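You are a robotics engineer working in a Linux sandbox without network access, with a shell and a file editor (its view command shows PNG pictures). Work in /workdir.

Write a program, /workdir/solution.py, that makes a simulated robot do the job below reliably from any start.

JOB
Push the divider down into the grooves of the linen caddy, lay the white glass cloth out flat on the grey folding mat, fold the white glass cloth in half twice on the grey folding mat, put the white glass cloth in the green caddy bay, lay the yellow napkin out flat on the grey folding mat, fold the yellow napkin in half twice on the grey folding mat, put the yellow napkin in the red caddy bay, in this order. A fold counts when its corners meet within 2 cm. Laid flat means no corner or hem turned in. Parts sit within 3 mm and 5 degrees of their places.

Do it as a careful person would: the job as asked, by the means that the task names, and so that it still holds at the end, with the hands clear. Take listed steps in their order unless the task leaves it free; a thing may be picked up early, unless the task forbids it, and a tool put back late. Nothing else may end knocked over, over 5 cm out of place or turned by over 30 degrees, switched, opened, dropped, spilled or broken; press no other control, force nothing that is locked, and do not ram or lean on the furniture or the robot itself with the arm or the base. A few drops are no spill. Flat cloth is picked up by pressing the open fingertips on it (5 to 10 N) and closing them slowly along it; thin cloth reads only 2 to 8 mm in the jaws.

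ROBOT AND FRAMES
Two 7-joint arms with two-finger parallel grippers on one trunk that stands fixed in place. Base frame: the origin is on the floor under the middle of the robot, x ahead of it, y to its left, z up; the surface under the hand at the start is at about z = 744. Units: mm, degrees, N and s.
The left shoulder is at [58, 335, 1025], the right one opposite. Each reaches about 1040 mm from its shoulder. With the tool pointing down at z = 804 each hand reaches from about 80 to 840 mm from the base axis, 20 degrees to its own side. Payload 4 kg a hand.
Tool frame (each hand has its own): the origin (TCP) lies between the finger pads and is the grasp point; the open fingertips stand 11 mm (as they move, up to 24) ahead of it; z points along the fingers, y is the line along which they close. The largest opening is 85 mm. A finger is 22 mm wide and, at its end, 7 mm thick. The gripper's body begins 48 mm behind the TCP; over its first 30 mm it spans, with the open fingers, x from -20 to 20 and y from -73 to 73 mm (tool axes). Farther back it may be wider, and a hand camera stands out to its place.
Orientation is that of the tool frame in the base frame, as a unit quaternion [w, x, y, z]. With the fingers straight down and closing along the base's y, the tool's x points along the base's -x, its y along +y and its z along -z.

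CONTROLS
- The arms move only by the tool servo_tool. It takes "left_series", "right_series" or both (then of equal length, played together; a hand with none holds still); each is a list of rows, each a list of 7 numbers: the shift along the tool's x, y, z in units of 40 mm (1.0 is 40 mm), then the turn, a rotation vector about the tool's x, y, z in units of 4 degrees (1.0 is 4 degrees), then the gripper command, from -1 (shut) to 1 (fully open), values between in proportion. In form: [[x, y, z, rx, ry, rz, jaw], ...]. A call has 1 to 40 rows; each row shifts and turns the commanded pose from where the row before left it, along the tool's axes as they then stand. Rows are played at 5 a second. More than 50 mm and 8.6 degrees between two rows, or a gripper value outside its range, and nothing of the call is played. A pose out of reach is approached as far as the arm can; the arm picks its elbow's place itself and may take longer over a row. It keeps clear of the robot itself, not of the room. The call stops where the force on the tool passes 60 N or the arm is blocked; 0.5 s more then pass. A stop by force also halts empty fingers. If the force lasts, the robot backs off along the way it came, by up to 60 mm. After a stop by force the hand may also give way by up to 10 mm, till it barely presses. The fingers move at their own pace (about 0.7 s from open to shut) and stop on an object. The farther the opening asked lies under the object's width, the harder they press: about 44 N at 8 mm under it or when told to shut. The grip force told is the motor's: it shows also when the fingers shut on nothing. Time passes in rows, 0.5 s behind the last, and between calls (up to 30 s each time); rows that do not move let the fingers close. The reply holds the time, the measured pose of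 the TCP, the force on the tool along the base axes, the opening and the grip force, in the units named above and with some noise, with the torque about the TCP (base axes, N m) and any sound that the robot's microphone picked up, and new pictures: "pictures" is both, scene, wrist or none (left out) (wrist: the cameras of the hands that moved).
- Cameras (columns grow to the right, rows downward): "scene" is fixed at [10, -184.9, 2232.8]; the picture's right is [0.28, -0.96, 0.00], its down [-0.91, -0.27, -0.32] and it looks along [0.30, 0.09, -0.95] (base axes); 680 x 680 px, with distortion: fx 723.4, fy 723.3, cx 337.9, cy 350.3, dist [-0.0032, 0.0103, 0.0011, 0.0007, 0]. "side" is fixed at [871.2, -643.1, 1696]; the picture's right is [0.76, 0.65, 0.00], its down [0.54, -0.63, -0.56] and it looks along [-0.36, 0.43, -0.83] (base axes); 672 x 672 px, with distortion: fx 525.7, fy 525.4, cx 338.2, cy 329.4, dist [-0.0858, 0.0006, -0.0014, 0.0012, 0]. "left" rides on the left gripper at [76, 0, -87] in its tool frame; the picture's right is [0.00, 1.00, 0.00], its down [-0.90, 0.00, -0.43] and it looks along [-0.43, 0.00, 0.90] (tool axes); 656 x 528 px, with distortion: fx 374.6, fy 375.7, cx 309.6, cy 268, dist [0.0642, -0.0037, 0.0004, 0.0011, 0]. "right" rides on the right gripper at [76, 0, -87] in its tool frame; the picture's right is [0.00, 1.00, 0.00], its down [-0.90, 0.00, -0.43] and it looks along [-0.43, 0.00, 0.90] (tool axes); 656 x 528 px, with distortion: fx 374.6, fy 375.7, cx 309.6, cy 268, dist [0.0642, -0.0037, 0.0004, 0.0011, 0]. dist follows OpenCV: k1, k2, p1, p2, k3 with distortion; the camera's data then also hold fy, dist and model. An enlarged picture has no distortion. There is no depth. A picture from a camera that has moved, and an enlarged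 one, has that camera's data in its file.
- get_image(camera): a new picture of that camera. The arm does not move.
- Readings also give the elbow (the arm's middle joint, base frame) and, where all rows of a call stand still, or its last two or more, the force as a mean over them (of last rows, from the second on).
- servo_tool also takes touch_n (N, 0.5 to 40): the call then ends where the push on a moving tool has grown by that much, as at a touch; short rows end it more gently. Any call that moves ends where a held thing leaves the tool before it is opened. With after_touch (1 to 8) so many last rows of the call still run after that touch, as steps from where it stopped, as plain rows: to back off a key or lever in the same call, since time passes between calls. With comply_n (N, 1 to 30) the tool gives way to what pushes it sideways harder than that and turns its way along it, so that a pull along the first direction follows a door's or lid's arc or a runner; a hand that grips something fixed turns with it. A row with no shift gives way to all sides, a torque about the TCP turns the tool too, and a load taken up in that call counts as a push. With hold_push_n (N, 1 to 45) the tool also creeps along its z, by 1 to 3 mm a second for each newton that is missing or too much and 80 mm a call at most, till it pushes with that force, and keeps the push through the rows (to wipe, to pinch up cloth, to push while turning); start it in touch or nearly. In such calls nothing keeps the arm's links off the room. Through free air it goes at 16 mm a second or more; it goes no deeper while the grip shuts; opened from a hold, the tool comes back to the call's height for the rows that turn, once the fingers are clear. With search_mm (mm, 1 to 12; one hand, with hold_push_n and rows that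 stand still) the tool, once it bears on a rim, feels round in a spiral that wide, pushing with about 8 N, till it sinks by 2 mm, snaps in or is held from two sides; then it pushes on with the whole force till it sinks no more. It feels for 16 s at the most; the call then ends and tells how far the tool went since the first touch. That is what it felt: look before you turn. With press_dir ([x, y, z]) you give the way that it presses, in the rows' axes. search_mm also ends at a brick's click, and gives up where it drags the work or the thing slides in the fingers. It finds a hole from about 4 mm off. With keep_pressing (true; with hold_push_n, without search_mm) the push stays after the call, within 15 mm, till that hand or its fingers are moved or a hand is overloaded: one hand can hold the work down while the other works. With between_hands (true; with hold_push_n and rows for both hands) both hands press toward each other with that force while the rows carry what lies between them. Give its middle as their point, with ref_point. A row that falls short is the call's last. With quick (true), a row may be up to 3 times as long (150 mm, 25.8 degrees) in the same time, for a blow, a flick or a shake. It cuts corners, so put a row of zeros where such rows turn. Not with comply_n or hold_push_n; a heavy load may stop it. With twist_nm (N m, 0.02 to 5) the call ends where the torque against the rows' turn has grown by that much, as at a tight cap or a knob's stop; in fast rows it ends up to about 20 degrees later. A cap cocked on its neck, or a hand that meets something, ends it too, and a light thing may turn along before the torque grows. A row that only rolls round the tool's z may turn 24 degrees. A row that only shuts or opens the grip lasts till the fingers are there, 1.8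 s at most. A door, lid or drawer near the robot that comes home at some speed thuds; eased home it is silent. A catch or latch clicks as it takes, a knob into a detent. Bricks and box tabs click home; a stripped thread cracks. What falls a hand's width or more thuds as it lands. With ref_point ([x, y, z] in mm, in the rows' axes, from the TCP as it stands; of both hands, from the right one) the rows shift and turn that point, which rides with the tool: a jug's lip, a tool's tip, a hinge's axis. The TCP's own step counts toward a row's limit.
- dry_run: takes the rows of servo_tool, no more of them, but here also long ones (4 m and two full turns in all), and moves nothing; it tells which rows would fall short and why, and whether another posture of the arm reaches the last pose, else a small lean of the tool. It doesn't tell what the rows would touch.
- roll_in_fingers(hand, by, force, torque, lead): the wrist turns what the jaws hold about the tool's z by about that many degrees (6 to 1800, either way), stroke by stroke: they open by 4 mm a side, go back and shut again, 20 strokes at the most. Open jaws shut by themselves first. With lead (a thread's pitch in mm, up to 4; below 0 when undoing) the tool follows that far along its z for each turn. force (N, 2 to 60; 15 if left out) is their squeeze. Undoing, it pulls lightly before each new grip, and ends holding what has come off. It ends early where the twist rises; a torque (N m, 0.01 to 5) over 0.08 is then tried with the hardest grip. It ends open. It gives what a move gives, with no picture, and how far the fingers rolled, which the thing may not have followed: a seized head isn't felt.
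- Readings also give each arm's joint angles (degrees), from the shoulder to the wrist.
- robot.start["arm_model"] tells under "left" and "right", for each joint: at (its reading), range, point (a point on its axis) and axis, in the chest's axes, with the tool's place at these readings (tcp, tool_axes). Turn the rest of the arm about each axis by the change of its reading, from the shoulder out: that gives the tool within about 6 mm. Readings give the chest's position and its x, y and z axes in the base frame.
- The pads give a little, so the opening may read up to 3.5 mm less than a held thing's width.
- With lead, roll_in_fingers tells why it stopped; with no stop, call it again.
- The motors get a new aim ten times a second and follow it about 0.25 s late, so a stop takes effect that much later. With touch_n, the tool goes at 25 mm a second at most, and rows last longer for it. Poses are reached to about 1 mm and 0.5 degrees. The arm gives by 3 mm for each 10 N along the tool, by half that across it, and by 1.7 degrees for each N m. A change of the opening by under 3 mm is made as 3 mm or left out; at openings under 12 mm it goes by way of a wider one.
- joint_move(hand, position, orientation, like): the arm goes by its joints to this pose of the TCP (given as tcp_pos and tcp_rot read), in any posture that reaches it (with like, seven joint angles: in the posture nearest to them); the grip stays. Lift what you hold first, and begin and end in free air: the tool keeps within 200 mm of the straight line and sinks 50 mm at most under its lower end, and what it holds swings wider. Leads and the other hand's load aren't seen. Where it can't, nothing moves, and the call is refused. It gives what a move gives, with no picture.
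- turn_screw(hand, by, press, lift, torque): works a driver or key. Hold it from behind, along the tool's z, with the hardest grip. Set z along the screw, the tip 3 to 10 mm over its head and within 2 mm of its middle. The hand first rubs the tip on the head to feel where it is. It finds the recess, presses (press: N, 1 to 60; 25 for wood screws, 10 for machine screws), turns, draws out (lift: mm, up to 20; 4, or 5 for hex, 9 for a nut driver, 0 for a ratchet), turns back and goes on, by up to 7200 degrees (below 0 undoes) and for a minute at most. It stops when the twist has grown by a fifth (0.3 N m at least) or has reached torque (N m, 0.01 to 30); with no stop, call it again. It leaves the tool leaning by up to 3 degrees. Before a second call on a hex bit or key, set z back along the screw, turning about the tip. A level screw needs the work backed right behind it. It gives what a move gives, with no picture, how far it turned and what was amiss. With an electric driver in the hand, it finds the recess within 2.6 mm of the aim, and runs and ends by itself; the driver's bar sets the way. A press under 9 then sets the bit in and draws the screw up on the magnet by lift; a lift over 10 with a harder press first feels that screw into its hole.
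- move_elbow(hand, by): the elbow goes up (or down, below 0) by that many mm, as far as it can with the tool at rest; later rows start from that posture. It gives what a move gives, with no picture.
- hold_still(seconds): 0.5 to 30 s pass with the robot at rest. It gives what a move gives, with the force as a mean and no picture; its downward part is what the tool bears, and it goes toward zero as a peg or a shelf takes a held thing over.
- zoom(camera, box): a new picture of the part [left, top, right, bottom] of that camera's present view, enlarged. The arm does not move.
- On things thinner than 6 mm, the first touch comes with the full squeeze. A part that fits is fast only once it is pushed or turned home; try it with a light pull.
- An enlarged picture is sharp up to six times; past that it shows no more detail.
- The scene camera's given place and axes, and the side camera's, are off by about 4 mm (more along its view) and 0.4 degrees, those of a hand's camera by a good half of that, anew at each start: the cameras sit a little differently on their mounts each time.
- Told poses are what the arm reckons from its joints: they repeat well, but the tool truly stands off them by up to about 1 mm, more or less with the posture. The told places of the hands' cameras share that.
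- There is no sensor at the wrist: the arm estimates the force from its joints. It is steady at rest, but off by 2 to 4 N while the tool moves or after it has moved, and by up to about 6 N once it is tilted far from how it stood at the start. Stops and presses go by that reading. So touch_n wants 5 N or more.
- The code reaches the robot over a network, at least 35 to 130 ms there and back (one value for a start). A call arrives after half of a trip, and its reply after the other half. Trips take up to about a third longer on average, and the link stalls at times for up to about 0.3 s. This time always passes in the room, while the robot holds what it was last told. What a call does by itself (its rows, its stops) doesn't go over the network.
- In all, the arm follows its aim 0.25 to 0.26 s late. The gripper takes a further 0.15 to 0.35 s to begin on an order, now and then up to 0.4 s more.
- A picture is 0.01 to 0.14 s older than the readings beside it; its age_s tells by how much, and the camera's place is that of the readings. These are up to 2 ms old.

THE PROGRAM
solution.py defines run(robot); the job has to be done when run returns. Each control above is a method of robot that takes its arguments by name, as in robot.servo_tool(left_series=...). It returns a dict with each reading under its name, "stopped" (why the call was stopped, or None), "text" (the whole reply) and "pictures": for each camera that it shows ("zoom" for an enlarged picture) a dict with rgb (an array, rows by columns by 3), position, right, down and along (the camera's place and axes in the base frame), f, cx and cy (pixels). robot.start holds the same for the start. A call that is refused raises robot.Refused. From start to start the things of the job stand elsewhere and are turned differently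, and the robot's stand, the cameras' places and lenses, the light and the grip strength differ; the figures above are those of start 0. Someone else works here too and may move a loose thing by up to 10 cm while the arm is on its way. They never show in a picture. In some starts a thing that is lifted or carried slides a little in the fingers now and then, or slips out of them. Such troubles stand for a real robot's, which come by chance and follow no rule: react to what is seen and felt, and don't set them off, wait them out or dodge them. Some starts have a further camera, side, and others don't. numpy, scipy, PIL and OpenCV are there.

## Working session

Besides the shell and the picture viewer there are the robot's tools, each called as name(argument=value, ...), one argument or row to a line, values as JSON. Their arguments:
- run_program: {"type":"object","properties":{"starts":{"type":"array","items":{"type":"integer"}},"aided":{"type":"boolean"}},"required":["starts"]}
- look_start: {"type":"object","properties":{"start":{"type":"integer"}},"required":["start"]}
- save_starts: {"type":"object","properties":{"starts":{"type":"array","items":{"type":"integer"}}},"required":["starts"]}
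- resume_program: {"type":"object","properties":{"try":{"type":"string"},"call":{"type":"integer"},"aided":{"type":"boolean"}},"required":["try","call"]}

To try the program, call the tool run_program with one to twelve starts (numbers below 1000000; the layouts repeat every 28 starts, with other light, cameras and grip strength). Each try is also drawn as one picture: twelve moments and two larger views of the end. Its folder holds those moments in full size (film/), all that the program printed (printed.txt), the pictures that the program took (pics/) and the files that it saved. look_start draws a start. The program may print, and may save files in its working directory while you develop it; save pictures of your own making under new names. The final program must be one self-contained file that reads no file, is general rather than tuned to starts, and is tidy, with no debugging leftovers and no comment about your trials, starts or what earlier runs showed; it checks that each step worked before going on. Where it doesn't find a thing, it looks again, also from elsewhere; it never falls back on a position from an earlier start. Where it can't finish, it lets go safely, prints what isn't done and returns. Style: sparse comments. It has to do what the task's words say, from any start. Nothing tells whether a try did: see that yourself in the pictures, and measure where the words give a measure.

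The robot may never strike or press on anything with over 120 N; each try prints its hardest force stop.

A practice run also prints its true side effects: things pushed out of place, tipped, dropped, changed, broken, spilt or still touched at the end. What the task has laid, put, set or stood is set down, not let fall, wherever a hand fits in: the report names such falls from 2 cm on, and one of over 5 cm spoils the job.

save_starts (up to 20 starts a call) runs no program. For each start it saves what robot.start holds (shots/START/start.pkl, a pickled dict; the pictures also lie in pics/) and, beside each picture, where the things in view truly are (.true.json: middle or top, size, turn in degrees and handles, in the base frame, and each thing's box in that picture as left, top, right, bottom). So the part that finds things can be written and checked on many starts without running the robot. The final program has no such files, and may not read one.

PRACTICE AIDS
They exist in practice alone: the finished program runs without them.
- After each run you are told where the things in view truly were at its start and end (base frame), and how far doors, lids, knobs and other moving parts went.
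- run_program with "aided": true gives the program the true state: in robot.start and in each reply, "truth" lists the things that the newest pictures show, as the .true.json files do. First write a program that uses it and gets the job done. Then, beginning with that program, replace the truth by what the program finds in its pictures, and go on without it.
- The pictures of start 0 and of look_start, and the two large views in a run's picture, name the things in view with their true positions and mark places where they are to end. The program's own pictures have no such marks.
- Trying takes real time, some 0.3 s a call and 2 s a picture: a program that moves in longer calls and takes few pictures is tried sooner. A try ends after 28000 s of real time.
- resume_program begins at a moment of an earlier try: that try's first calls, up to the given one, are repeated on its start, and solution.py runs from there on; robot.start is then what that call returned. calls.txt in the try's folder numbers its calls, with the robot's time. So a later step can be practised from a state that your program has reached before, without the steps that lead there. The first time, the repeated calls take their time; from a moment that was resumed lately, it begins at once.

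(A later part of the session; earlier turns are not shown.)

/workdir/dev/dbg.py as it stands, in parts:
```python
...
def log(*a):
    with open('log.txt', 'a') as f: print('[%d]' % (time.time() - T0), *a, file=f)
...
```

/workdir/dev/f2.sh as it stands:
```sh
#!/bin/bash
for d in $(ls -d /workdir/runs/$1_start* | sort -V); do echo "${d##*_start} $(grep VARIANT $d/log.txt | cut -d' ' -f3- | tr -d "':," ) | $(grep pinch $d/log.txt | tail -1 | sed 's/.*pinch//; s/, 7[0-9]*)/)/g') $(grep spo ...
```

```bash
cd /workdir; for s in 1 2 4 8; do echo "=== $s"; grep -vE "caddy 3|locate|  close|step |pushed|gate|down" runs/054_start$s/log.txt | sed 's/^\[[0-9]*\] //; s/np.True_/T/; s/np.False_/F/; s/err (.*)//' | tr -d ",':" | cut -c1-140 | head -60; done
```

```text
=== 1
  !! 62.5 stopped in row 14 (right hand) the held thing left the tool; the commanded pose is now the measured one []
TROUBLE the divider cant be found
=== 2
  SHORT {right [-1 3 -11]} [([530 -526 864] [-31 38 -14 88 10 54 99])] 
top 815.6001919589208
  SHORT {right [0 0 -17]} [([531 -531 883] [-17 36 10 87 -7 57 24])] 
VARIANT white {opening 54 rows 5}
white see [[-195 553 -3] [-187 193 0] [94 190 4] [85 551 -3]] 748.0 1.0  t 93
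white see [[-195 553 -3] [-187 193 0] [94 190 4] [85 551 -3]] 748.0 1.0  t 94
drag right by [10 42 0] at [35 58 0] spot [-172 219 -1]
white see [[-195 553 -3] [-182 236 -3] [79 191 3] [85 551 -3]] 770.0 0.95  t 106
  shut [(2.3 44.1) (2.8 8.1)]
  pinch [(2.3 43.6) (2.3 43.6)]
  hang [(2.1 43.4) (2.3 44.0)] [[-15 139 276] [-8 -137 266] [53 -179 70] [34 177 77]]
white see [[-149 158 1] [-143 -181 1] [133 -189 1] [122 172 1]] 753.0 1.0  t 149
flat? [341 279 363 274] 0.989 [106 104 101 99]
  shut [(2.8 12.5) (2.3 18.6)]
  pinch [(2.3 43.8) (2.3 18.3)]
  hang [(2.3 43.8) (2.3 18.2)]
white see gapL [1 4] gapR [2 12] len 353 360 [[-53 -181 1] [-135 170 1]] 761.0 0.53 t 188 
white see gapL [7 -2] gapR [1 10] len 348 360 [[-53 -183 1] [-135 168 1]] 761.0 0.53 t 206 
white spots gapL [7 -2] gapR [1 10] len 348 360 [[-53 -183 1] [-135 168 1]] 761.0 0.53 t 206 [[117 1] [-14 1]]
  shut [(3.9 6.3) (2.1 43.8)]
  pinch [(3.7 4.6) (2.1 43.7)]
  hang s [-19 -6 -10 -14] b [43 48 39 39] z [36 46 34 33] [(2.8 43.8) (2.1 43.7)]
white draped a [4 -7 -1 4] b [2 5 -4 -3] SPREAD 14 at [-108 97 4] 779.0 0.24 t 252
white see a [5 -8 -1 4] b [3 5 -5 -3] SPREAD 14 at [-108 98 3] 774.0 0.26 t 271
NUDGE (28 55) -7
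white see a [6 -8 -1 3] b [-1 7 -3 -2] SPREAD 16 at [-107 99 4] 774.0 0.27 t 297
  shut [(85.1 0.1) (4.4 43.9)]
  pinch [(85.1 0.1) (4.4 43.9)]
white gripped a [3 -7 0 4] b [2 6 -4 -3] SPREAD 15 at [-108 98 4] 775.0 0.26 t 312
white see a [1 -4 -1 4] b [7 -1 -5 -1] SPREAD 13 at [-111 -286 6] 772.0 0.27 t 325
VARIANT yellow {opening 46 rows 5}
yellow see [[96 494 -3] [79 192 1] [382 169 -3] [399 471 -2]] 745.0 1.0  t 328
yellow see [[96 494 -3] [79 192 1] [382 169 -3] [399 471 -2]] 745.0 1.0  t 330
yellow see [[96 494 -3] [79 192 1] [382 169 -3] [399 471 -2]] 745.0 1.0  t 332
drag right by [-2 42 0] at [28 63 0] spot [97 221 -1]
yellow see [[99 501 -3] [67 238 -3] [360 171 -3] [401 470 -2]] 766.0 0.98  t 343
  shut [(2.3 7.9) (2.1 44.0)]
  pinch [(2.1 43.6) (2.1 43.7)]
  hang [(2.1 43.6) (2.1 43.7)] [[-12 107 287] [-10 -105 291] [12 -150 64] [35 148 73]]
yellow see [[-157 142 2] [-155 -156 1] [145 -163 1] [141 139 2]] 750.0 1.0  t 386
flat? [295 299 301 297] 0.964 [86 92 95 93]
  shut [(2.1 43.8) (2.1 43.7)]
  pinch [(2.1 43.8) (2.1 43.7)]
  hang [(2.1 43.9) (2.1 43.3)]
yellow see gapL [11 7] gapR [5 6] len 303 302 [[-70 -154 1] [-136 141 1]] 758.0 0.53 t 418 
yellow see gapL [16 -2] gapR [1 5] len 295 302 [[-70 -154 1] [-136 141 1]] 759.0 0.53 t 436 
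yellow spots gapL [16 -2] gapR [1 5] len 295 302 [[-70 -154 1] [-136 141 1]] 759.0 0.53 t 436 [[130 5] [-7 3]]
  shut [(2.3 5.7) (1.2 0.7)]
  pinch [(1.6 43.6) (0.0 35.2)]
SLIP
yellow see gapL [19 -7] gapR [16 -33] len 50 24 [[-59 159 1] [-40 173 1]] 800.0 0.16 t 479 
  SHORT {left [2 18 -10] right [1 -14 4]} [([415 111 782] [2 47 -44 110 45 43 -80]) ([423 -15 796] [30 41 -15 100 12 38 -44])] 
  !! 485.6 stopped in row 1 (left hand) the arm was blocked (hand on the other arm); the commanded pose is now the measu []
  shut [(3.9 5.7) (2.1 43.9)]
  pinch [(1.6 43.6) (2.1 43.3)]
  SHORT {left [-10 -28 9] right [-3 32 8]} [([633 -82 1084] [31 56 -57 21 59 98 -49]) ([641 -225 1083] [3 28 -16 65 13 72 -14])] 
  hang [(2.1 43.9) (2.8 43.7)] [[-30 42 184] [-26 -75 276] [41 -90 116] [-22 91 75]]
  !! 505.5 stopped in row 3 (left hand) the force on the tool passed its limit at 60 N (the readings are from after the  []
unwind left [-40 40 -86 102 41 78 -55]
yellow see [[46 -100 1] [-164 -3 8] [2 -101 1] [139 -45 1]] 787.0 0.41  t 526
=== 4
  SHORT {right [0 0 -12]} [([644 -451 883] [-44 78 -59 36 10 97 106])] 
top 833.90062357036
  SHORT {right [-1 0 -19]} [([644 -451 899] [-22 48 -22 64 17 71 4])] 
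  !! 144.2 stopped in row 12 (right hand) the held thing left the tool; the commanded pose is now the measured one []
  SHORT {right [-1 4 -13]} [([643 -445 862] [-26 52 -32 67 27 68 87])] 
top 815.6004317262856
  SHORT {right [0 0 -19]} [([644 -452 880] [-17 48 -10 66 8 67 10])] 
VARIANT white {opening 46 rows 10}
white see [[-139 599 -3] [-228 250 -11] [39 171 1] [130 520 -2]] 747.0 1.0  t 231
drag right by [34 12 0] at [69 15 0] spot [-184 269 -1]
white see [[-140 596 -3] [-194 240 -3] [39 172 1] [130 520 -2]] 759.0 0.97  t 242
  shut [(2.9 5.2) (2.4 42.8)]
  pinch [(2.0 42.5) (2.4 42.9)]
  hang [(2.0 42.5) (2.4 42.6)] [[-16 141 272] [-9 -140 268] [27 -183 74] [25 173 75]]
white see [[-149 157 1] [-144 -185 1] [128 -193 1] [119 169 1]] 755.0 0.99  t 285
flat? [344 275 363 271] 0.98 [110 108 101 97]
  shut [(2.9 4.3) (2.4 18.6)]
  pinch [(2.4 43.1) (2.4 18.8)]
  hang [(2.4 43.2) (2.4 18.6)]
white see gapL [4 3] gapR [2 11] len 353 360 [[-67 -175 1] [-148 176 1]] 760.0 0.53 t 324 
white see gapL [12 -4] gapR [0 6] len 349 359 [[-67 -175 1] [-148 175 1]] 761.0 0.53 t 342 
white spots gapL [12 -4] gapR [0 6] len 349 359 [[-67 -175 1] [-148 175 1]] 761.0 0.53 t 342 [[116 0] [-13 0]]
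  shut [(4.4 8.6) (2.0 43.0)]
  pinch [(3.3 42.6) (2.0 43.0)]
  hang s [-25 -5 -8 -19] b [68 59 54 57] z [39 35 31 32] [(3.3 42.8) (2.0 43.3)]
white draped a [1 -4 -1 4] b [9 -1 -6 -2] SPREAD 15 at [-127 113 3] 772.0 0.26 t 378
white see a [2 -4 -1 4] b [9 -1 -6 -2] SPREAD 16 at [-125 113 3] 771.0 0.27 t 396
NUDGE (28 55) -15
white see a [4 -6 -2 4] b [0 6 -4 -2] SPREAD 13 at [-120 116 4] 775.0 0.27 t 423
  shut [(85.1 0.2) (5.9 12.9)]
  pinch [(85.1 0.0) (4.4 36.8)]
white gripped a [3 -6 -2 4] b [3 5 -4 -3] SPREAD 12 at [-121 116 4] 775.0 0.26 t 445
white see a [-1 -2 -2 5] b [10 0 -5 -4] SPREAD 15 at [-108 -281 6] 775.0 0.27 t 459
VARIANT yellow {opening 54 rows 10}
yellow see [[93 552 -3] [31 256 -3] [327 188 -3] [388 484 -2]] 742.0 1.0  t 463
yellow see [[93 552 -3] [31 256 -3] [327 188 -3] [388 484 -2]] 742.0 1.0  t 464
yellow see [[93 552 -3] [31 256 -3] [327 188 -3] [388 484 -2]] 742.0 1.0  t 466
drag right by [-110 0 0] at [48 109 0] spot [54 285 -1]
yellow see [[-23 551 -3] [-66 252 -3] [234 206 -3] [276 502 -2]] 742.0 1.0  t 478
  shut [(2.0 42.7) (2.0 11.6)]
  pinch [(2.0 42.7) (2.0 42.4)]
  hang [(2.0 43.0) (2.0 43.2)] [[-11 108 291] [-8 -107 290] [8 -150 69] [19 148 77]]
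yellow see [[-157 149 1] [-162 -145 2] [137 -162 1] [144 139 1]] 751.0 1.0  t 523
flat? [291 298 298 297] 0.959 [96 97 97 94]
  shut [(2.0 42.8) (1.5 42.7)]
  pinch [(2.0 42.8) (1.5 42.7)]
  hang [(2.0 42.7) (1.5 43.0)]
yellow see gapL [5 0] gapR [5 8] len 296 303 [[-75 -149 1] [-153 144 1]] 759.0 0.53 t 555 
yellow see gapL [8 -7] gapR [0 6] len 290 303 [[-75 -149 1] [-153 144 1]] 760.0 0.53 t 572 
yellow spots gapL [8 -7] gapR [0 6] len 290 303 [[-75 -149 1] [-153 144 1]] 760.0 0.53 t 572 [[130 4] [-6 1]]
  shut [(4.0 5.4) (1.5 42.6)]
  pinch [(2.4 42.7) (1.5 42.7)]
  hang s [-23 11 1 -21] b [23 71 72 57] z [16 47 42 40] [(2.4 43.1) (1.5 42.9)]
yellow draped a [29 -22 -8 2] b [-33 19 14 0] SPREAD 72 at [-123 76 1] 779.0 0.27 t 607
yellow see a [30 -23 -10 2] b [-30 18 13 -1] SPREAD 72 at [-124 74 1] 777.0 0.27 t 625
REDO
yellow see [[-90 398 -3] [-149 116 1] [-141 95 1] [-140 153 1]] 791.0 0.37  t 654
yellow see [[-119 381 -3] [-157 90 1] [-149 84 1] [-140 153 0]] 787.0 0.4  t 665
  shut [(2.0 42.7) (2.9 5.9)]
  pinch [(2.0 43.2) (2.0 42.6)]
=== 8
top 815.8002399517696
  SHORT {right [0 0 -16]} [([485 -578 884] [-9 37 34 92 -23 59 49])] 
VARIANT white {opening 54 rows 10}
white see [[-239 526 -38] [-144 184 1] [125 263 -2] [12 606 -3]] 747.0 1.0  t 90
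drag left by [70 -12 0] at [71 -6 0] spot [-185 513 -1]
drag right by [-2 42 0] at [26 69 0] spot [-136 219 -1]
white see [[-178 560 -3] [-154 247 -3] [112 233 -1] [57 586 -3]] 768.0 0.9  t 109
drag left by [46 12 0] at [75 -2 0] spot [-160 532 -1]
white see [[-128 597 -3] [-156 247 -3] [112 232 -1] [96 575 -3]] 759.0 0.91  t 120
  shut [(4.1 3.2) (4.3 4.3)]
  pinch [(2.4 21.5) (2.4 20.0)]
  hang [(2.4 21.0) (2.4 20.3)] [[-15 137 267] [-9 -139 269] [30 -186 72] [11 168 71]]
white see [[-148 165 1] [-146 -184 1] [120 -199 1] [120 162 1]] 756.0 1.0  t 163
flat? [351 270 362 271] 0.988 [100 109 99 103]
  shut [(2.7 8.2) (3.2 4.8)]
  pinch [(2.4 20.3) (2.4 21.0)]
  hang [(2.4 20.4) (2.4 20.5)]
white see gapL [7 9] gapR [5 14] len 354 359 [[-54 -183 1] [-136 167 1]] 761.0 0.53 t 200 
white see gapL [11 2] gapR [1 11] len 352 361 [[-54 -185 1] [-137 166 1]] 761.0 0.53 t 217 
white spots gapL [11 2] gapR [1 11] len 352 361 [[-54 -185 1] [-137 166 1]] 761.0 0.53 t 217 [[118 2] [-11 2]]
  shut [(4.1 20.6) (1.9 21.5)]
  pinch [(4.1 20.6) (1.9 21.5)]
  hang s [-29 8 8 -17] b [26 49 47 32] z [27 49 28 32] [(4.1 20.4) (1.9 20.8)]
white draped a [22 -26 -2 5] b [-14 13 9 -8] SPREAD 56 at [-108 96 1] 776.0 0.26 t 247
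white see a [22 -26 -2 5] b [-14 13 9 -8] SPREAD 56 at [-108 96 1] 779.0 0.27 t 264
NUDGE (28 111.0) 16
white see a [22 -26 -2 6] b [-12 12 8 -8] SPREAD 54 at [-109 96 1] 779.0 0.28 t 290
NUDGE (28 111.0) 13
white see a [22 -26 -1 6] b [-13 12 9 -8] SPREAD 54 at [-109 96 1] 779.0 0.28 t 301
REDO
  SHORT {left [3 26 36]} [([383 -72 840] [39 42 -21 88 18 54 -78])] REACH
white see a [22 -26 -1 6] b [-13 12 9 -8] SPREAD 54 at [-109 96 1] 779.0 0.28 t 322
white see a [22 -26 -1 6] b [-13 12 9 -8] SPREAD 54 at [-109 96 1] 779.0 0.28 t 328
unwind left [73 40 93 103 -41 81 28]
white see a [5 -17 5 6] b [5 2 1 -9] SPREAD 26 at [-116 84 2] 777.0 0.26 t 352
  !! 359.5 stopped in row 1 (right hand) the force on the tool passed its limit at 64 N (the readings are from after the []
  shut [(3.2 6.3) (5.9 16.3)]
  pinch [(2.7 20.5) (6.5 16.6)]
  !! 364.7 stopped in row 6 (left hand) the held thing left the tool; the commanded pose is now the measured one []
  hang [(0.0 17.1) (2.4 8.7)] [[-215 -96 49] [-244 -60 0] [-251 -64 1] [-245 -61 4]]
white see [[-78 -140 1] [22 -168 1] [76 -105 1] [74 -103 1]] 795.0 0.27  t 384
flat? [20 240 69 254] 0.266 [118 127 143 118]
  !! 387.4 stopped in row 14 (left hand) the arm was blocked (hand on the other arm); the commanded pose is now the meas []
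  SHORT {left [3 101 37] right [-12 -18 68]} [([515 -196 804] [49 62 -17 54 34 62 -71]) ([499 -320 834] [-16 28 -22 125 47 12 -48])] REACH
  shut [(0.0 15.1) (0.0 16.9)]
  pinch [(0.0 15.1) (0.0 16.9)]
  !! 395.1 stopped in row 2 (left hand) the arm was blocked (hand on the other arm); the commanded pose is now the measu []
  SHORT {right [4 -5 10]} [([505 -309 786] [-27 46 -40 107 37 38 -31])] 
  SHORT {left [87 -402 -172]} [([517 -196 808] [39 84 -91 28 89 98 -69])] REACH
unwind left [39 84 -91 28 89 98 -69]
```

```bash
cd /workdir; cat > dev/f4.sh <<'EOF'
#!/bin/bash
for d in $(ls -d /workdir/runs/$1_start* | sort -V); do [ -n "$2" ] && [[ ! " $2 " =~ " ${d##*_start} " ]] && continue; echo "== ${d##*_start}"; grep -A2 -E "spots" $d/log.txt | grep -E "shut|pinch" > /tmp/keep; (grep -nE "VARIANT|TROUBLE|SPREAD|spots|!!|Error|NUDGE|REDO|SLIP|flat\?|REACH" $d/log.txt; grep -nFf /tmp/keep $d/log.txt) | sort -n | grep -vE "gate|down a|draped|gripped" | sed 's/^[0-9]*:\[[0-9]*\] //; s/len.*t [0-9]*//; s/ at \[.*//; s/^white //; s/^yellow //; s/stopped in row//; s/; the commanded.*//; s/(the readings.*//' | tr -d ",':" | cut -c1-100; done
EOF
chmod +x dev/f4.sh; dev/f4.sh 054 "23 25 5 7 9 10 13 15"
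```

```text
== 5
VARIANT white {opening 46 rows 10}
flat? [351 274 362 275] 0.994 [99 106 102 101]
spots gapL [13 -3] gapR [3 9]  [[116 1] [-14 -1]]
  shut [(3.5 5.0) (2.4 8.7)]
  pinch [(1.9 41.5) (1.9 41.9)]
see a [3 -6 -1 4] b [10 -3 -5 -2] SPREAD 16
NUDGE (28 55) -15
see a [6 -7 -2 3] b [0 1 -1 0] SPREAD 14
REDO
  SHORT {left [-13 58 54]} [([486 54 858] [32 38 -1 90 1 52 -45])] REACH
  SHORT {left [0 0 23]} [([486 55 854] [32 38 -1 90 1 52 -45])] REACH
see a [6 -7 -2 3] b [0 1 -1 0] SPREAD 14
see a [-2 -2 2 2] b [8 -3 -5 1] SPREAD 14
  !! 299.3  8 (left hand) the held thing left the tool
see a [6 -19 0 13] b [33 -19 -18 4] SPREAD 57
flat? [159 171 137 94] 0.24 [133 110 147 152]
  !! 323.1  2 (right hand) the force on the tool passed its limit at 62 N 
  SHORT {left [0 -3 -35] right [0 -2 -32]} [([605 -228 782] [45 73 -15 32 23 63 -36]) ([558 -343 799
  !! 336.1  5 (left hand) the arm was blocked
  !! 337.6  5 (left hand) the force on the tool passed its limit at 65 N 
see a [17 -32 -8 23] b [30 -20 -18 8] SPREAD 69
see a [17 -32 -8 23] b [30 -20 -18 8] SPREAD 69
flat? [161 174 152 95] 0.252 [148 93 142 130]
  SHORT {left [9 12 17] right [-3 -22 21]} [([596 -217 784] [37 73 -42 40 54 65 -51]) ([558 -340 787
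  !! 358.1  3 (left hand) the arm was blocked (hand on the other arm)
see a [20 -35 -10 25] b [30 -20 -12 3] SPREAD 73
flat? [144 181 48 204] 0.23 [139 86 148 143]
  SHORT {left [-28 137 75] right [-22 13 104]} [([529 -183 863] [25 49 -31 82 27 25 -13]) ([570 -303
  !! 375.8  1 (left hand) the arm was blocked (arm near the other arm)
  SHORT {left [6 0 23] right [7 0 69]} [([522 -197 824] [28 51 -24 93 35 1 -8]) ([586 -307 870] [8 4
  SHORT {left [-12 -7 44] right [-6 -4 88]} [([519 -199 809] [18 58 -37 91 36 4 -4]) ([590 -304 854]
  SHORT {left [89 -504 -120]} [([519 -199 860] [15 54 -42 90 34 9 -4])] REACH
see a [20 -35 -10 25] b [30 -20 -12 3] SPREAD 73
see a [20 -35 -10 25] b [30 -20 -12 3] SPREAD 73
flat? [162 174 49 197] 0.241 [133 104 145 128]
  !! 399.4  15 (left hand) the arm was blocked (hand on the other arm)
  SHORT {left [-16 144 68] right [-27 55 130]} [([560 -180 830] [10 69 -66 78 72 40 -34]) ([552 -270
  !! 405.8  7 (left hand) the arm was blocked (hand on the other arm)
  !! 411.4  2 (right hand) the force on the tool passed its limit at 60 N 
  SHORT {right [5 0 22]} [([576 -270 795] [-1 62 -40 71 50 85 -97])] REACH
  !! 418.7  2 (left hand) the arm was blocked (hand on the other arm)
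see a [19 -37 -13 32] b [32 -19 -15 2] SPREAD 76
flat? [141 177 54 204] 0.23 [146 91 135 150]
TROUBLE the white cloth wont lie flat
== 7
VARIANT white {opening 54 rows 10}
flat? [349 273 362 276] 0.986 [98 101 97 101]
spots gapL [8 1] gapR [2 11]  [[117 1] [-14 1]]
  shut [(4.3 4.2) (2.0 5.4)]
  pinch [(3.5 24.9) (1.6 24.5)]
  !! 192.5  26 (right hand) the held thing left the tool
see a [20 -26 0 6] b [-9 10 -1 0] SPREAD 50
NUDGE (28 111.0) 9
see a [20 -25 1 5] b [-9 10 -2 0] SPREAD 49
NUDGE (28 111.0) 8
see a [20 -25 1 5] b [-8 10 -2 0] SPREAD 49
REDO
  SHORT {left [-8 30 40]} [([499 78 844] [26 39 -5 90 5 51 -46])] REACH
see a [20 -25 1 5] b [-8 10 -2 0] SPREAD 49
see a [20 -25 1 5] b [-8 10 -2 0] SPREAD 49
  SHORT {left [49 -369 -92]} [([479 -14 888] [76 70 95 82 -71 97 -4])] REACH
see a [5 -16 6 5] b [8 1 -8 -1] SPREAD 23
  !! 317.2  8 (left hand) the held thing left the tool
flat? [141 165 130 259] 0.309 [137 130 141 110]
  !! 338.9  1 (left hand) the arm was blocked (hand on the other arm)
flat? [323 162 270 238] 0.645 [109 128 95 106]
flat? [338 237 354 274] 0.914 [93 129 105 101]
flat? [329 271 357 261] 0.92 [87 106 103 106]
flat? [312 273 319 257] 0.882 [103 122 100 102]
TROUBLE the white cloth wont lie flat
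== 9
VARIANT white {opening 46 rows 5}
flat? [344 278 363 274] 0.979 [108 102 95 102]
spots gapL [6 -2] gapR [3 11]  [[117 1] [-14 0]]
  shut [(8.4 21.8) (2.5 21.6)]
  pinch [(8.4 21.8) (2.5 21.6)]
see a [-1 -4 1 3] b [7 -5 -6 5] SPREAD 13
NUDGE (28 98.0) -11
see a [3 -7 0 4] b [1 0 -3 2] SPREAD 11
NUDGE (28 55) -4
see a [4 -7 -1 4] b [-1 1 -3 2] SPREAD 12
REDO
  SHORT {left [-1 61 50]} [([436 90 854] [37 32 7 103 -5 46 -40])] REACH
  SHORT {left [0 0 26]} [([436 90 853] [37 32 7 103 -5 46 -40])] REACH
see a [4 -7 -1 4] b [-1 1 -3 2] SPREAD 12
see a [-4 -1 3 2] b [5 -3 -4 2] SPREAD 12
  !! 300.4  8 (right hand) the force on the tool passed its limit at 60 N 
flat? [119 342 26 285] 0.278 [153 119 142 125]
  SHORT {left [-32 145 75] right [-38 3 102]} [([526 66 867] [-4 66 -78 79 61 83 -42]) ([561 -31 894
  SHORT {left [-41 133 98] right [-23 9 105]} [([527 66 866] [-4 66 -77 78 61 84 -42]) ([565 -37 872
  !! 334.6  3 (right hand) the force on the tool passed its limit at 60 N 
flat? [126 341 33 278] 0.284 [132 115 139 130]
  SHORT {left [-39 157 85] right [-59 25 128]} [([525 83 877] [-7 65 -80 82 62 84 -44]) ([540 -9 920
  SHORT {left [-49 144 108] right [-40 30 127]} [([525 81 876] [-7 65 -80 82 62 84 -44]) ([550 -15 8
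  !! 365.0  2 (left hand) the arm was blocked (arm near the other arm)
  SHORT {left [90 -322 -150]} [([520 82 830] [-8 62 -67 86 54 68 -25])] REACH
flat? [136 339 29 264] 0.282 [108 113 134 133]
  SHORT {left [-51 177 91] right [-66 28 143]} [([521 100 884] [6 41 -34 85 24 61 -27]) ([531 1 936]
  SHORT {left [-58 161 117] right [-48 35 139]} [([520 98 885] [7 41 -34 85 25 61 -27]) ([543 -5 906
  SHORT {left [9 -1 55] right [7 -1 72]} [([519 93 862] [4 44 -36 87 25 57 -18]) ([548 2 878] [17 50
  SHORT {left [0 0 77] right [0 -1 98]} [([519 93 852] [4 44 -36 88 26 55 -19]) ([548 1 874] [17 50 
flat? [132 336 32 264] 0.281 [124 127 135 133]
  SHORT {left [-49 178 99] right [-58 24 128]} [([521 103 892] [2 44 -45 84 33 66 -32]) ([538 -4 921
  SHORT {left [-55 162 122] right [-42 32 132]} [([522 100 890] [2 45 -44 84 34 66 -32]) ([547 -8 90
  SHORT {left [78 -310 -135]} [([508 95 845] [0 48 -45 90 36 58 -25])] REACH
  SHORT {right [130 -58 -261]} [([538 -3 864] [18 51 -34 70 26 68 -82])] REACH
flat? [129 334 32 263] 0.28 [135 117 137 135]
TROUBLE the white cloth wont lie flat
== 10
VARIANT white {opening 54 rows 5}
  !! 100.9  1 (left hand) the held thing left the tool
flat? [354 275 363 275] 0.995 [101 103 97 101]
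spots gapL [8 -1] gapR [3 9]  [[118 1] [-13 1]]
  shut [(4.3 9.1) (5.9 6.6)]
  pinch [(3.2 26.9) (4.3 2.2)]
see a [17 -14 -16 12] b [-11 10 11 -11] SPREAD 39
NUDGE (28 111.0) 11
see a [16 -12 -15 11] b [-6 7 9 -9] SPREAD 35
NUDGE (28 111.0) 6
see a [14 -12 -14 12] b [-3 5 7 -10] SPREAD 31
REDO
  SHORT {left [3 56 53]} [([413 36 857] [48 33 13 100 -10 48 -43])] REACH
  SHORT {left [0 0 28]} [([414 36 858] [48 33 13 100 -10 48 -43])] REACH
see a [14 -12 -14 12] b [-3 5 7 -10] SPREAD 31
see a [8 -7 -11 10] b [1 3 5 -9] SPREAD 26
  !! 325.2  11 (right hand) the held thing left the tool
flat? [24 252 115 233] 0.247 [107 157 97 159]
  SHORT {left [-4 41 37] right [4 -8 45]} [([546 45 830] [40 48 17 77 -15 59 -17]) ([550 -84 838] [1
  !! 347.3  1 (left hand) the arm was blocked (hand on the other arm)
  !! 352.2  2 (left hand) the arm was blocked (hand on the other arm)
flat? [25 255 111 230] 0.232 [115 154 106 153]
  SHORT {left [-5 38 36] right [5 -14 44]} [([545 40 828] [3 64 -64 75 55 75 -68]) ([556 -88 836] [9
  SHORT {left [-5 57 57] right [6 -25 64]} [([545 44 824] [3 64 -63 75 56 75 -68]) ([557 -84 831] [9
  !! 381.4  1 (left hand) the arm was blocked (hand on the other arm)
flat? [17 261 96 240] 0.229 [110 146 109 158]
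  SHORT {left [-8 55 43] right [-12 -7 74]} [([547 40 835] [0 74 -83 74 72 89 -70]) ([540 -83 866] [
  !! 397.7  1 (left hand) the arm was blocked (hand on the other arm)
flat? [12 267 97 240] 0.23 [110 115 102 155]
  SHORT {left [-9 55 41] right [-11 -5 74]} [([547 40 833] [18 50 -25 75 21 61 -42]) ([541 -83 867] 
  !! 426.3  1 (left hand) the arm was blocked (hand on the other arm)
  !! 435.8  1 (left hand) the arm was blocked (hand on the other arm)
flat? [17 261 89 246] 0.248 [112 144 109 160]
TROUBLE the white cloth wont lie flat
== 13
VARIANT white {opening 46 rows 10}
flat? [343 276 363 276] 0.984 [106 109 96 100]
spots gapL [5 -3] gapR [2 10]  [[117 1] [-14 -1]]
  shut [(3.2 16.5) (2.5 8.6)]
  pinch [(3.2 16.0) (1.5 42.8)]
see a [12 -21 4 5] b [-22 13 7 2] SPREAD 49
NUDGE (28 111.0) 20
see a [13 -21 4 4] b [-21 12 7 3] SPREAD 48
NUDGE (28 111.0) 19
see a [13 -21 4 4] b [-21 12 7 3] SPREAD 48
REDO
  SHORT {left [2 35 43]} [([408 15 847] [13 45 -48 97 39 56 -84])] REACH
  SHORT {left [0 1 27]} [([409 16 847] [13 44 -48 97 39 56 -84])] REACH
see a [13 -21 4 4] b [-21 12 7 3] SPREAD 48
see a [1 -16 9 6] b [-3 4 0 -2] SPREAD 25
  !! 311.4  19 (right hand) the arm was blocked
  !! 313.5  8 (right hand) the arm was blocked
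  !! 318.4  21 (left hand) the arm was blocked
flat? [227 197 228 92] 0.359 [148 124 107 108]
flat? [284 159 333 120] 0.391 [127 135 104 66]
flat? [346 220 150 249] 0.527 [130 106 159 113]
flat? [190 214 324 261] 0.482 [119 135 99 105]
flat? [334 257 110 271] 0.514 [104 120 127 121]
TROUBLE the white cloth wont lie flat
== 15
VARIANT white {opening 54 rows 10}
flat? [344 280 363 271] 0.986 [111 102 101 101]
spots gapL [8 -5] gapR [1 8]  [[117 1] [-14 1]]
  shut [(6.7 30.7) (1.6 39.0)]
  pinch [(6.7 30.7) (1.6 39.0)]
  !! 191.3  12 (right hand) the held thing left the tool
SLIP
  !! 211.8  1 (left hand) the arm was blocked (hand on the other arm)
flat? [138 138 120 104] 0.161 [110 105 116 137]
  SHORT {left [-9 31 15] right [9 -19 25]} [([441 9 783] [32 45 -11 94 10 42 -74]) ([491 -109 793] [
  !! 254.4  1 (left hand) the arm was blocked (hand on the other arm)
flat? [143 140 129 92] 0.168 [97 114 118 139]
  SHORT {left [-6 27 16] right [8 -20 24]} [([445 12 783] [33 44 -9 95 8 41 -70]) ([490 -109 791] [-
  !! 280.4  1 (left hand) the arm was blocked (hand on the other arm)
flat? [136 142 120 105] 0.17 [127 111 115 113]
  SHORT {left [-1 18 15] right [12 -32 27]} [([452 1 783] [17 52 -38 92 38 50 -92]) ([492 -119 794] 
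  !! 295.4  5 (right hand) the arm was blocked (hand on the other arm)
flat? [146 145 143 101] 0.184 [98 97 107 104]
  SHORT {left [-2 25 16] right [5 -17 22]} [([459 28 783] [24 46 -20 94 19 43 -66]) ([486 -98 790] [
  !! 325.1  1 (left hand) the arm was blocked (hand on the other arm)
flat? [131 144 126 104] 0.17 [122 102 106 143]
TROUBLE the white cloth wont lie flat
== 23
VARIANT white {opening 46 rows 5}
flat? [329 281 363 280] 0.972 [92 99 100 99]
flat? [359 279 344 277] 0.985 [89 99 101 99]
spots gapL [17 -1] gapR [0 6]  [[117 1] [-13 1]]
  shut [(5.3 4.6) (2.7 5.5)]
  pinch [(5.3 3.2) (2.4 20.9)]
see a [3 -9 3 3] b [22 -15 -11 4] SPREAD 39
NUDGE (28 98.0) -20
see a [10 -13 1 2] b [10 -7 -8 5] SPREAD 29
NUDGE (28 98.0) -15
see a [15 -15 -1 1] b [1 -3 -4 6] SPREAD 30
REDO
  SHORT {left [0 36 44]} [([438 34 848] [44 36 10 96 -7 49 -44])] REACH
  SHORT {left [-1 2 18]} [([437 35 840] [44 36 10 97 -7 47 -44])] REACH
see a [15 -15 -1 1] b [1 -3 -4 6] SPREAD 30
see a [3 -9 3 3] b [14 -8 -9 3] SPREAD 26
  !! 404.2  8 (left hand) the held thing left the tool
see a [31 -28 -7 5] b [32 1 -26 -7] SPREAD 70
flat? [128 145 108 169] 0.216 [130 144 103 162]
  SHORT {left [4 28 34] right [-2 -5 39]} [([483 -144 827] [45 57 -9 55 8 70 -95]) ([531 -235 831] [
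  SHORT {left [-5 38 63] right [6 -11 49]} [([484 -144 830] [45 57 -9 56 8 69 -95]) ([529 -231 816] 
  !! 436.7  5 (right hand) the force on the tool passed its limit at 60 N 
  SHORT {right [106 14 -212]} [([492 -220 913] [0 27 -19 99 9 54 13])] REACH
see a [31 -28 -7 4] b [32 1 -26 -7] SPREAD 70
see a [31 -28 -7 4] b [32 1 -26 -7] SPREAD 70
flat? [126 145 105 160] 0.202 [110 142 112 145]
  SHORT {left [2 27 36] right [-2 -6 38]} [([477 -145 828] [46 56 -6 56 5 69 -99]) ([529 -230 831] [
  !! 448.7  1 (left hand) the arm was blocked (hand on the other arm)
see a [31 -28 -7 4] b [32 1 -26 -7] SPREAD 70
flat? [128 146 72 194] 0.19 [113 139 104 117]
  SHORT {left [-10 60 59] right [-12 -1 60]} [([501 -119 851] [42 54 -8 57 7 69 -76]) ([523 -219 852
  !! 468.0  1 (left hand) the arm was blocked (hand on the other arm)
  !! 471.1  5 (left hand) the arm was blocked (hand on the other arm)
  !! 473.4  1 (right hand) the arm was blocked (hand on the other arm)
  !! 475.9  1 (right hand) the arm was blocked (hand on the other arm)
  !! 478.2  1 (right hand) the arm was blocked (hand on the other arm)
  !! 481.7  2 (left hand) the arm was blocked (arm near the other arm)
  !! 486.4  1 (left hand) the arm was blocked (arm near the other arm)
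  SHORT {right [98 -4 -185]} [([488 -229 940] [4 23 -14 99 8 56 -1])] REACH
see a [31 -28 -7 4] b [32 1 -26 -7] SPREAD 70
flat? [112 115 159 87] 0.155 [154 125 119 73]
  !! 494.4  3 (right hand) the arm was blocked (hand on the other arm)
  !! 511.2  1 (left hand) the arm was blocked (arm near the other arm)
see a [35 -29 -11 5] b [32 2 -27 -7] SPREAD 75
flat? [130 139 111 151] 0.203 [113 132 108 134]
TROUBLE the white cloth wont lie flat
== 25
VARIANT white {opening 54 rows 5}
flat? [345 276 364 277] 0.978 [95 100 93 87]
spots gapL [-3 5] gapR [1 16]  [[120 3] [-15 3]]
  shut [(8.0 16.6) (3.2 4.7)]
  pinch [(8.0 17.0) (2.1 30.2)]
see a [24 -23 -4 3] b [-18 -7 1 25] SPREAD 49
NUDGE (28 98.0) -6
see a [25 -25 -4 4] b [-18 -5 -1 24] SPREAD 51
NUDGE (28 98.0) -6
see a [26 -26 -4 4] b [-19 -3 -1 24] SPREAD 55
REDO
  SHORT {left [-8 65 54]} [([465 95 858] [27 34 -5 98 4 49 -44])] REACH
see a [26 -26 -4 4] b [-19 -3 -1 24] SPREAD 55
see a [13 -18 3 2] b [-4 -10 -8 23] SPREAD 39
  !! 354.9  5 (right hand) the arm was blocked
  !! 359.6  21 (left hand) the held thing left the tool
flat? [167 165 164 108] 0.258 [146 104 93 95]
flat? [159 156 246 111] 0.31 [107 79 101 128]
  !! 458.2  5 (right hand) the arm was blocked
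  !! 462.4  18 (left hand) the held thing left the tool
flat? [210 274 226 156] 0.472 [146 115 110 99]
  !! 493.1  9 (right hand) the arm was blocked
  !! 496.4  14 (right hand) the arm was blocked
  !! 503.4  29 (right hand) the arm was blocked
flat? [294 268 242 272] 0.759 [114 127 131 89]
  !! 555.8  3 (left hand) the arm was blocked
flat? [279 279 309 254] 0.796 [104 92 86 91]
TROUBLE the white cloth wont lie flat
```

```bash
cd /workdir; python3 dev/np.py 5 330 260 054:7:-5,-4,-3,-2,-1 054:2:-5,-4,-3,-2,-1 054:25:-5,-4,-3,-2,-1 054:13:-5,-4,-3,-2,-1
```

```text
(no output)
```

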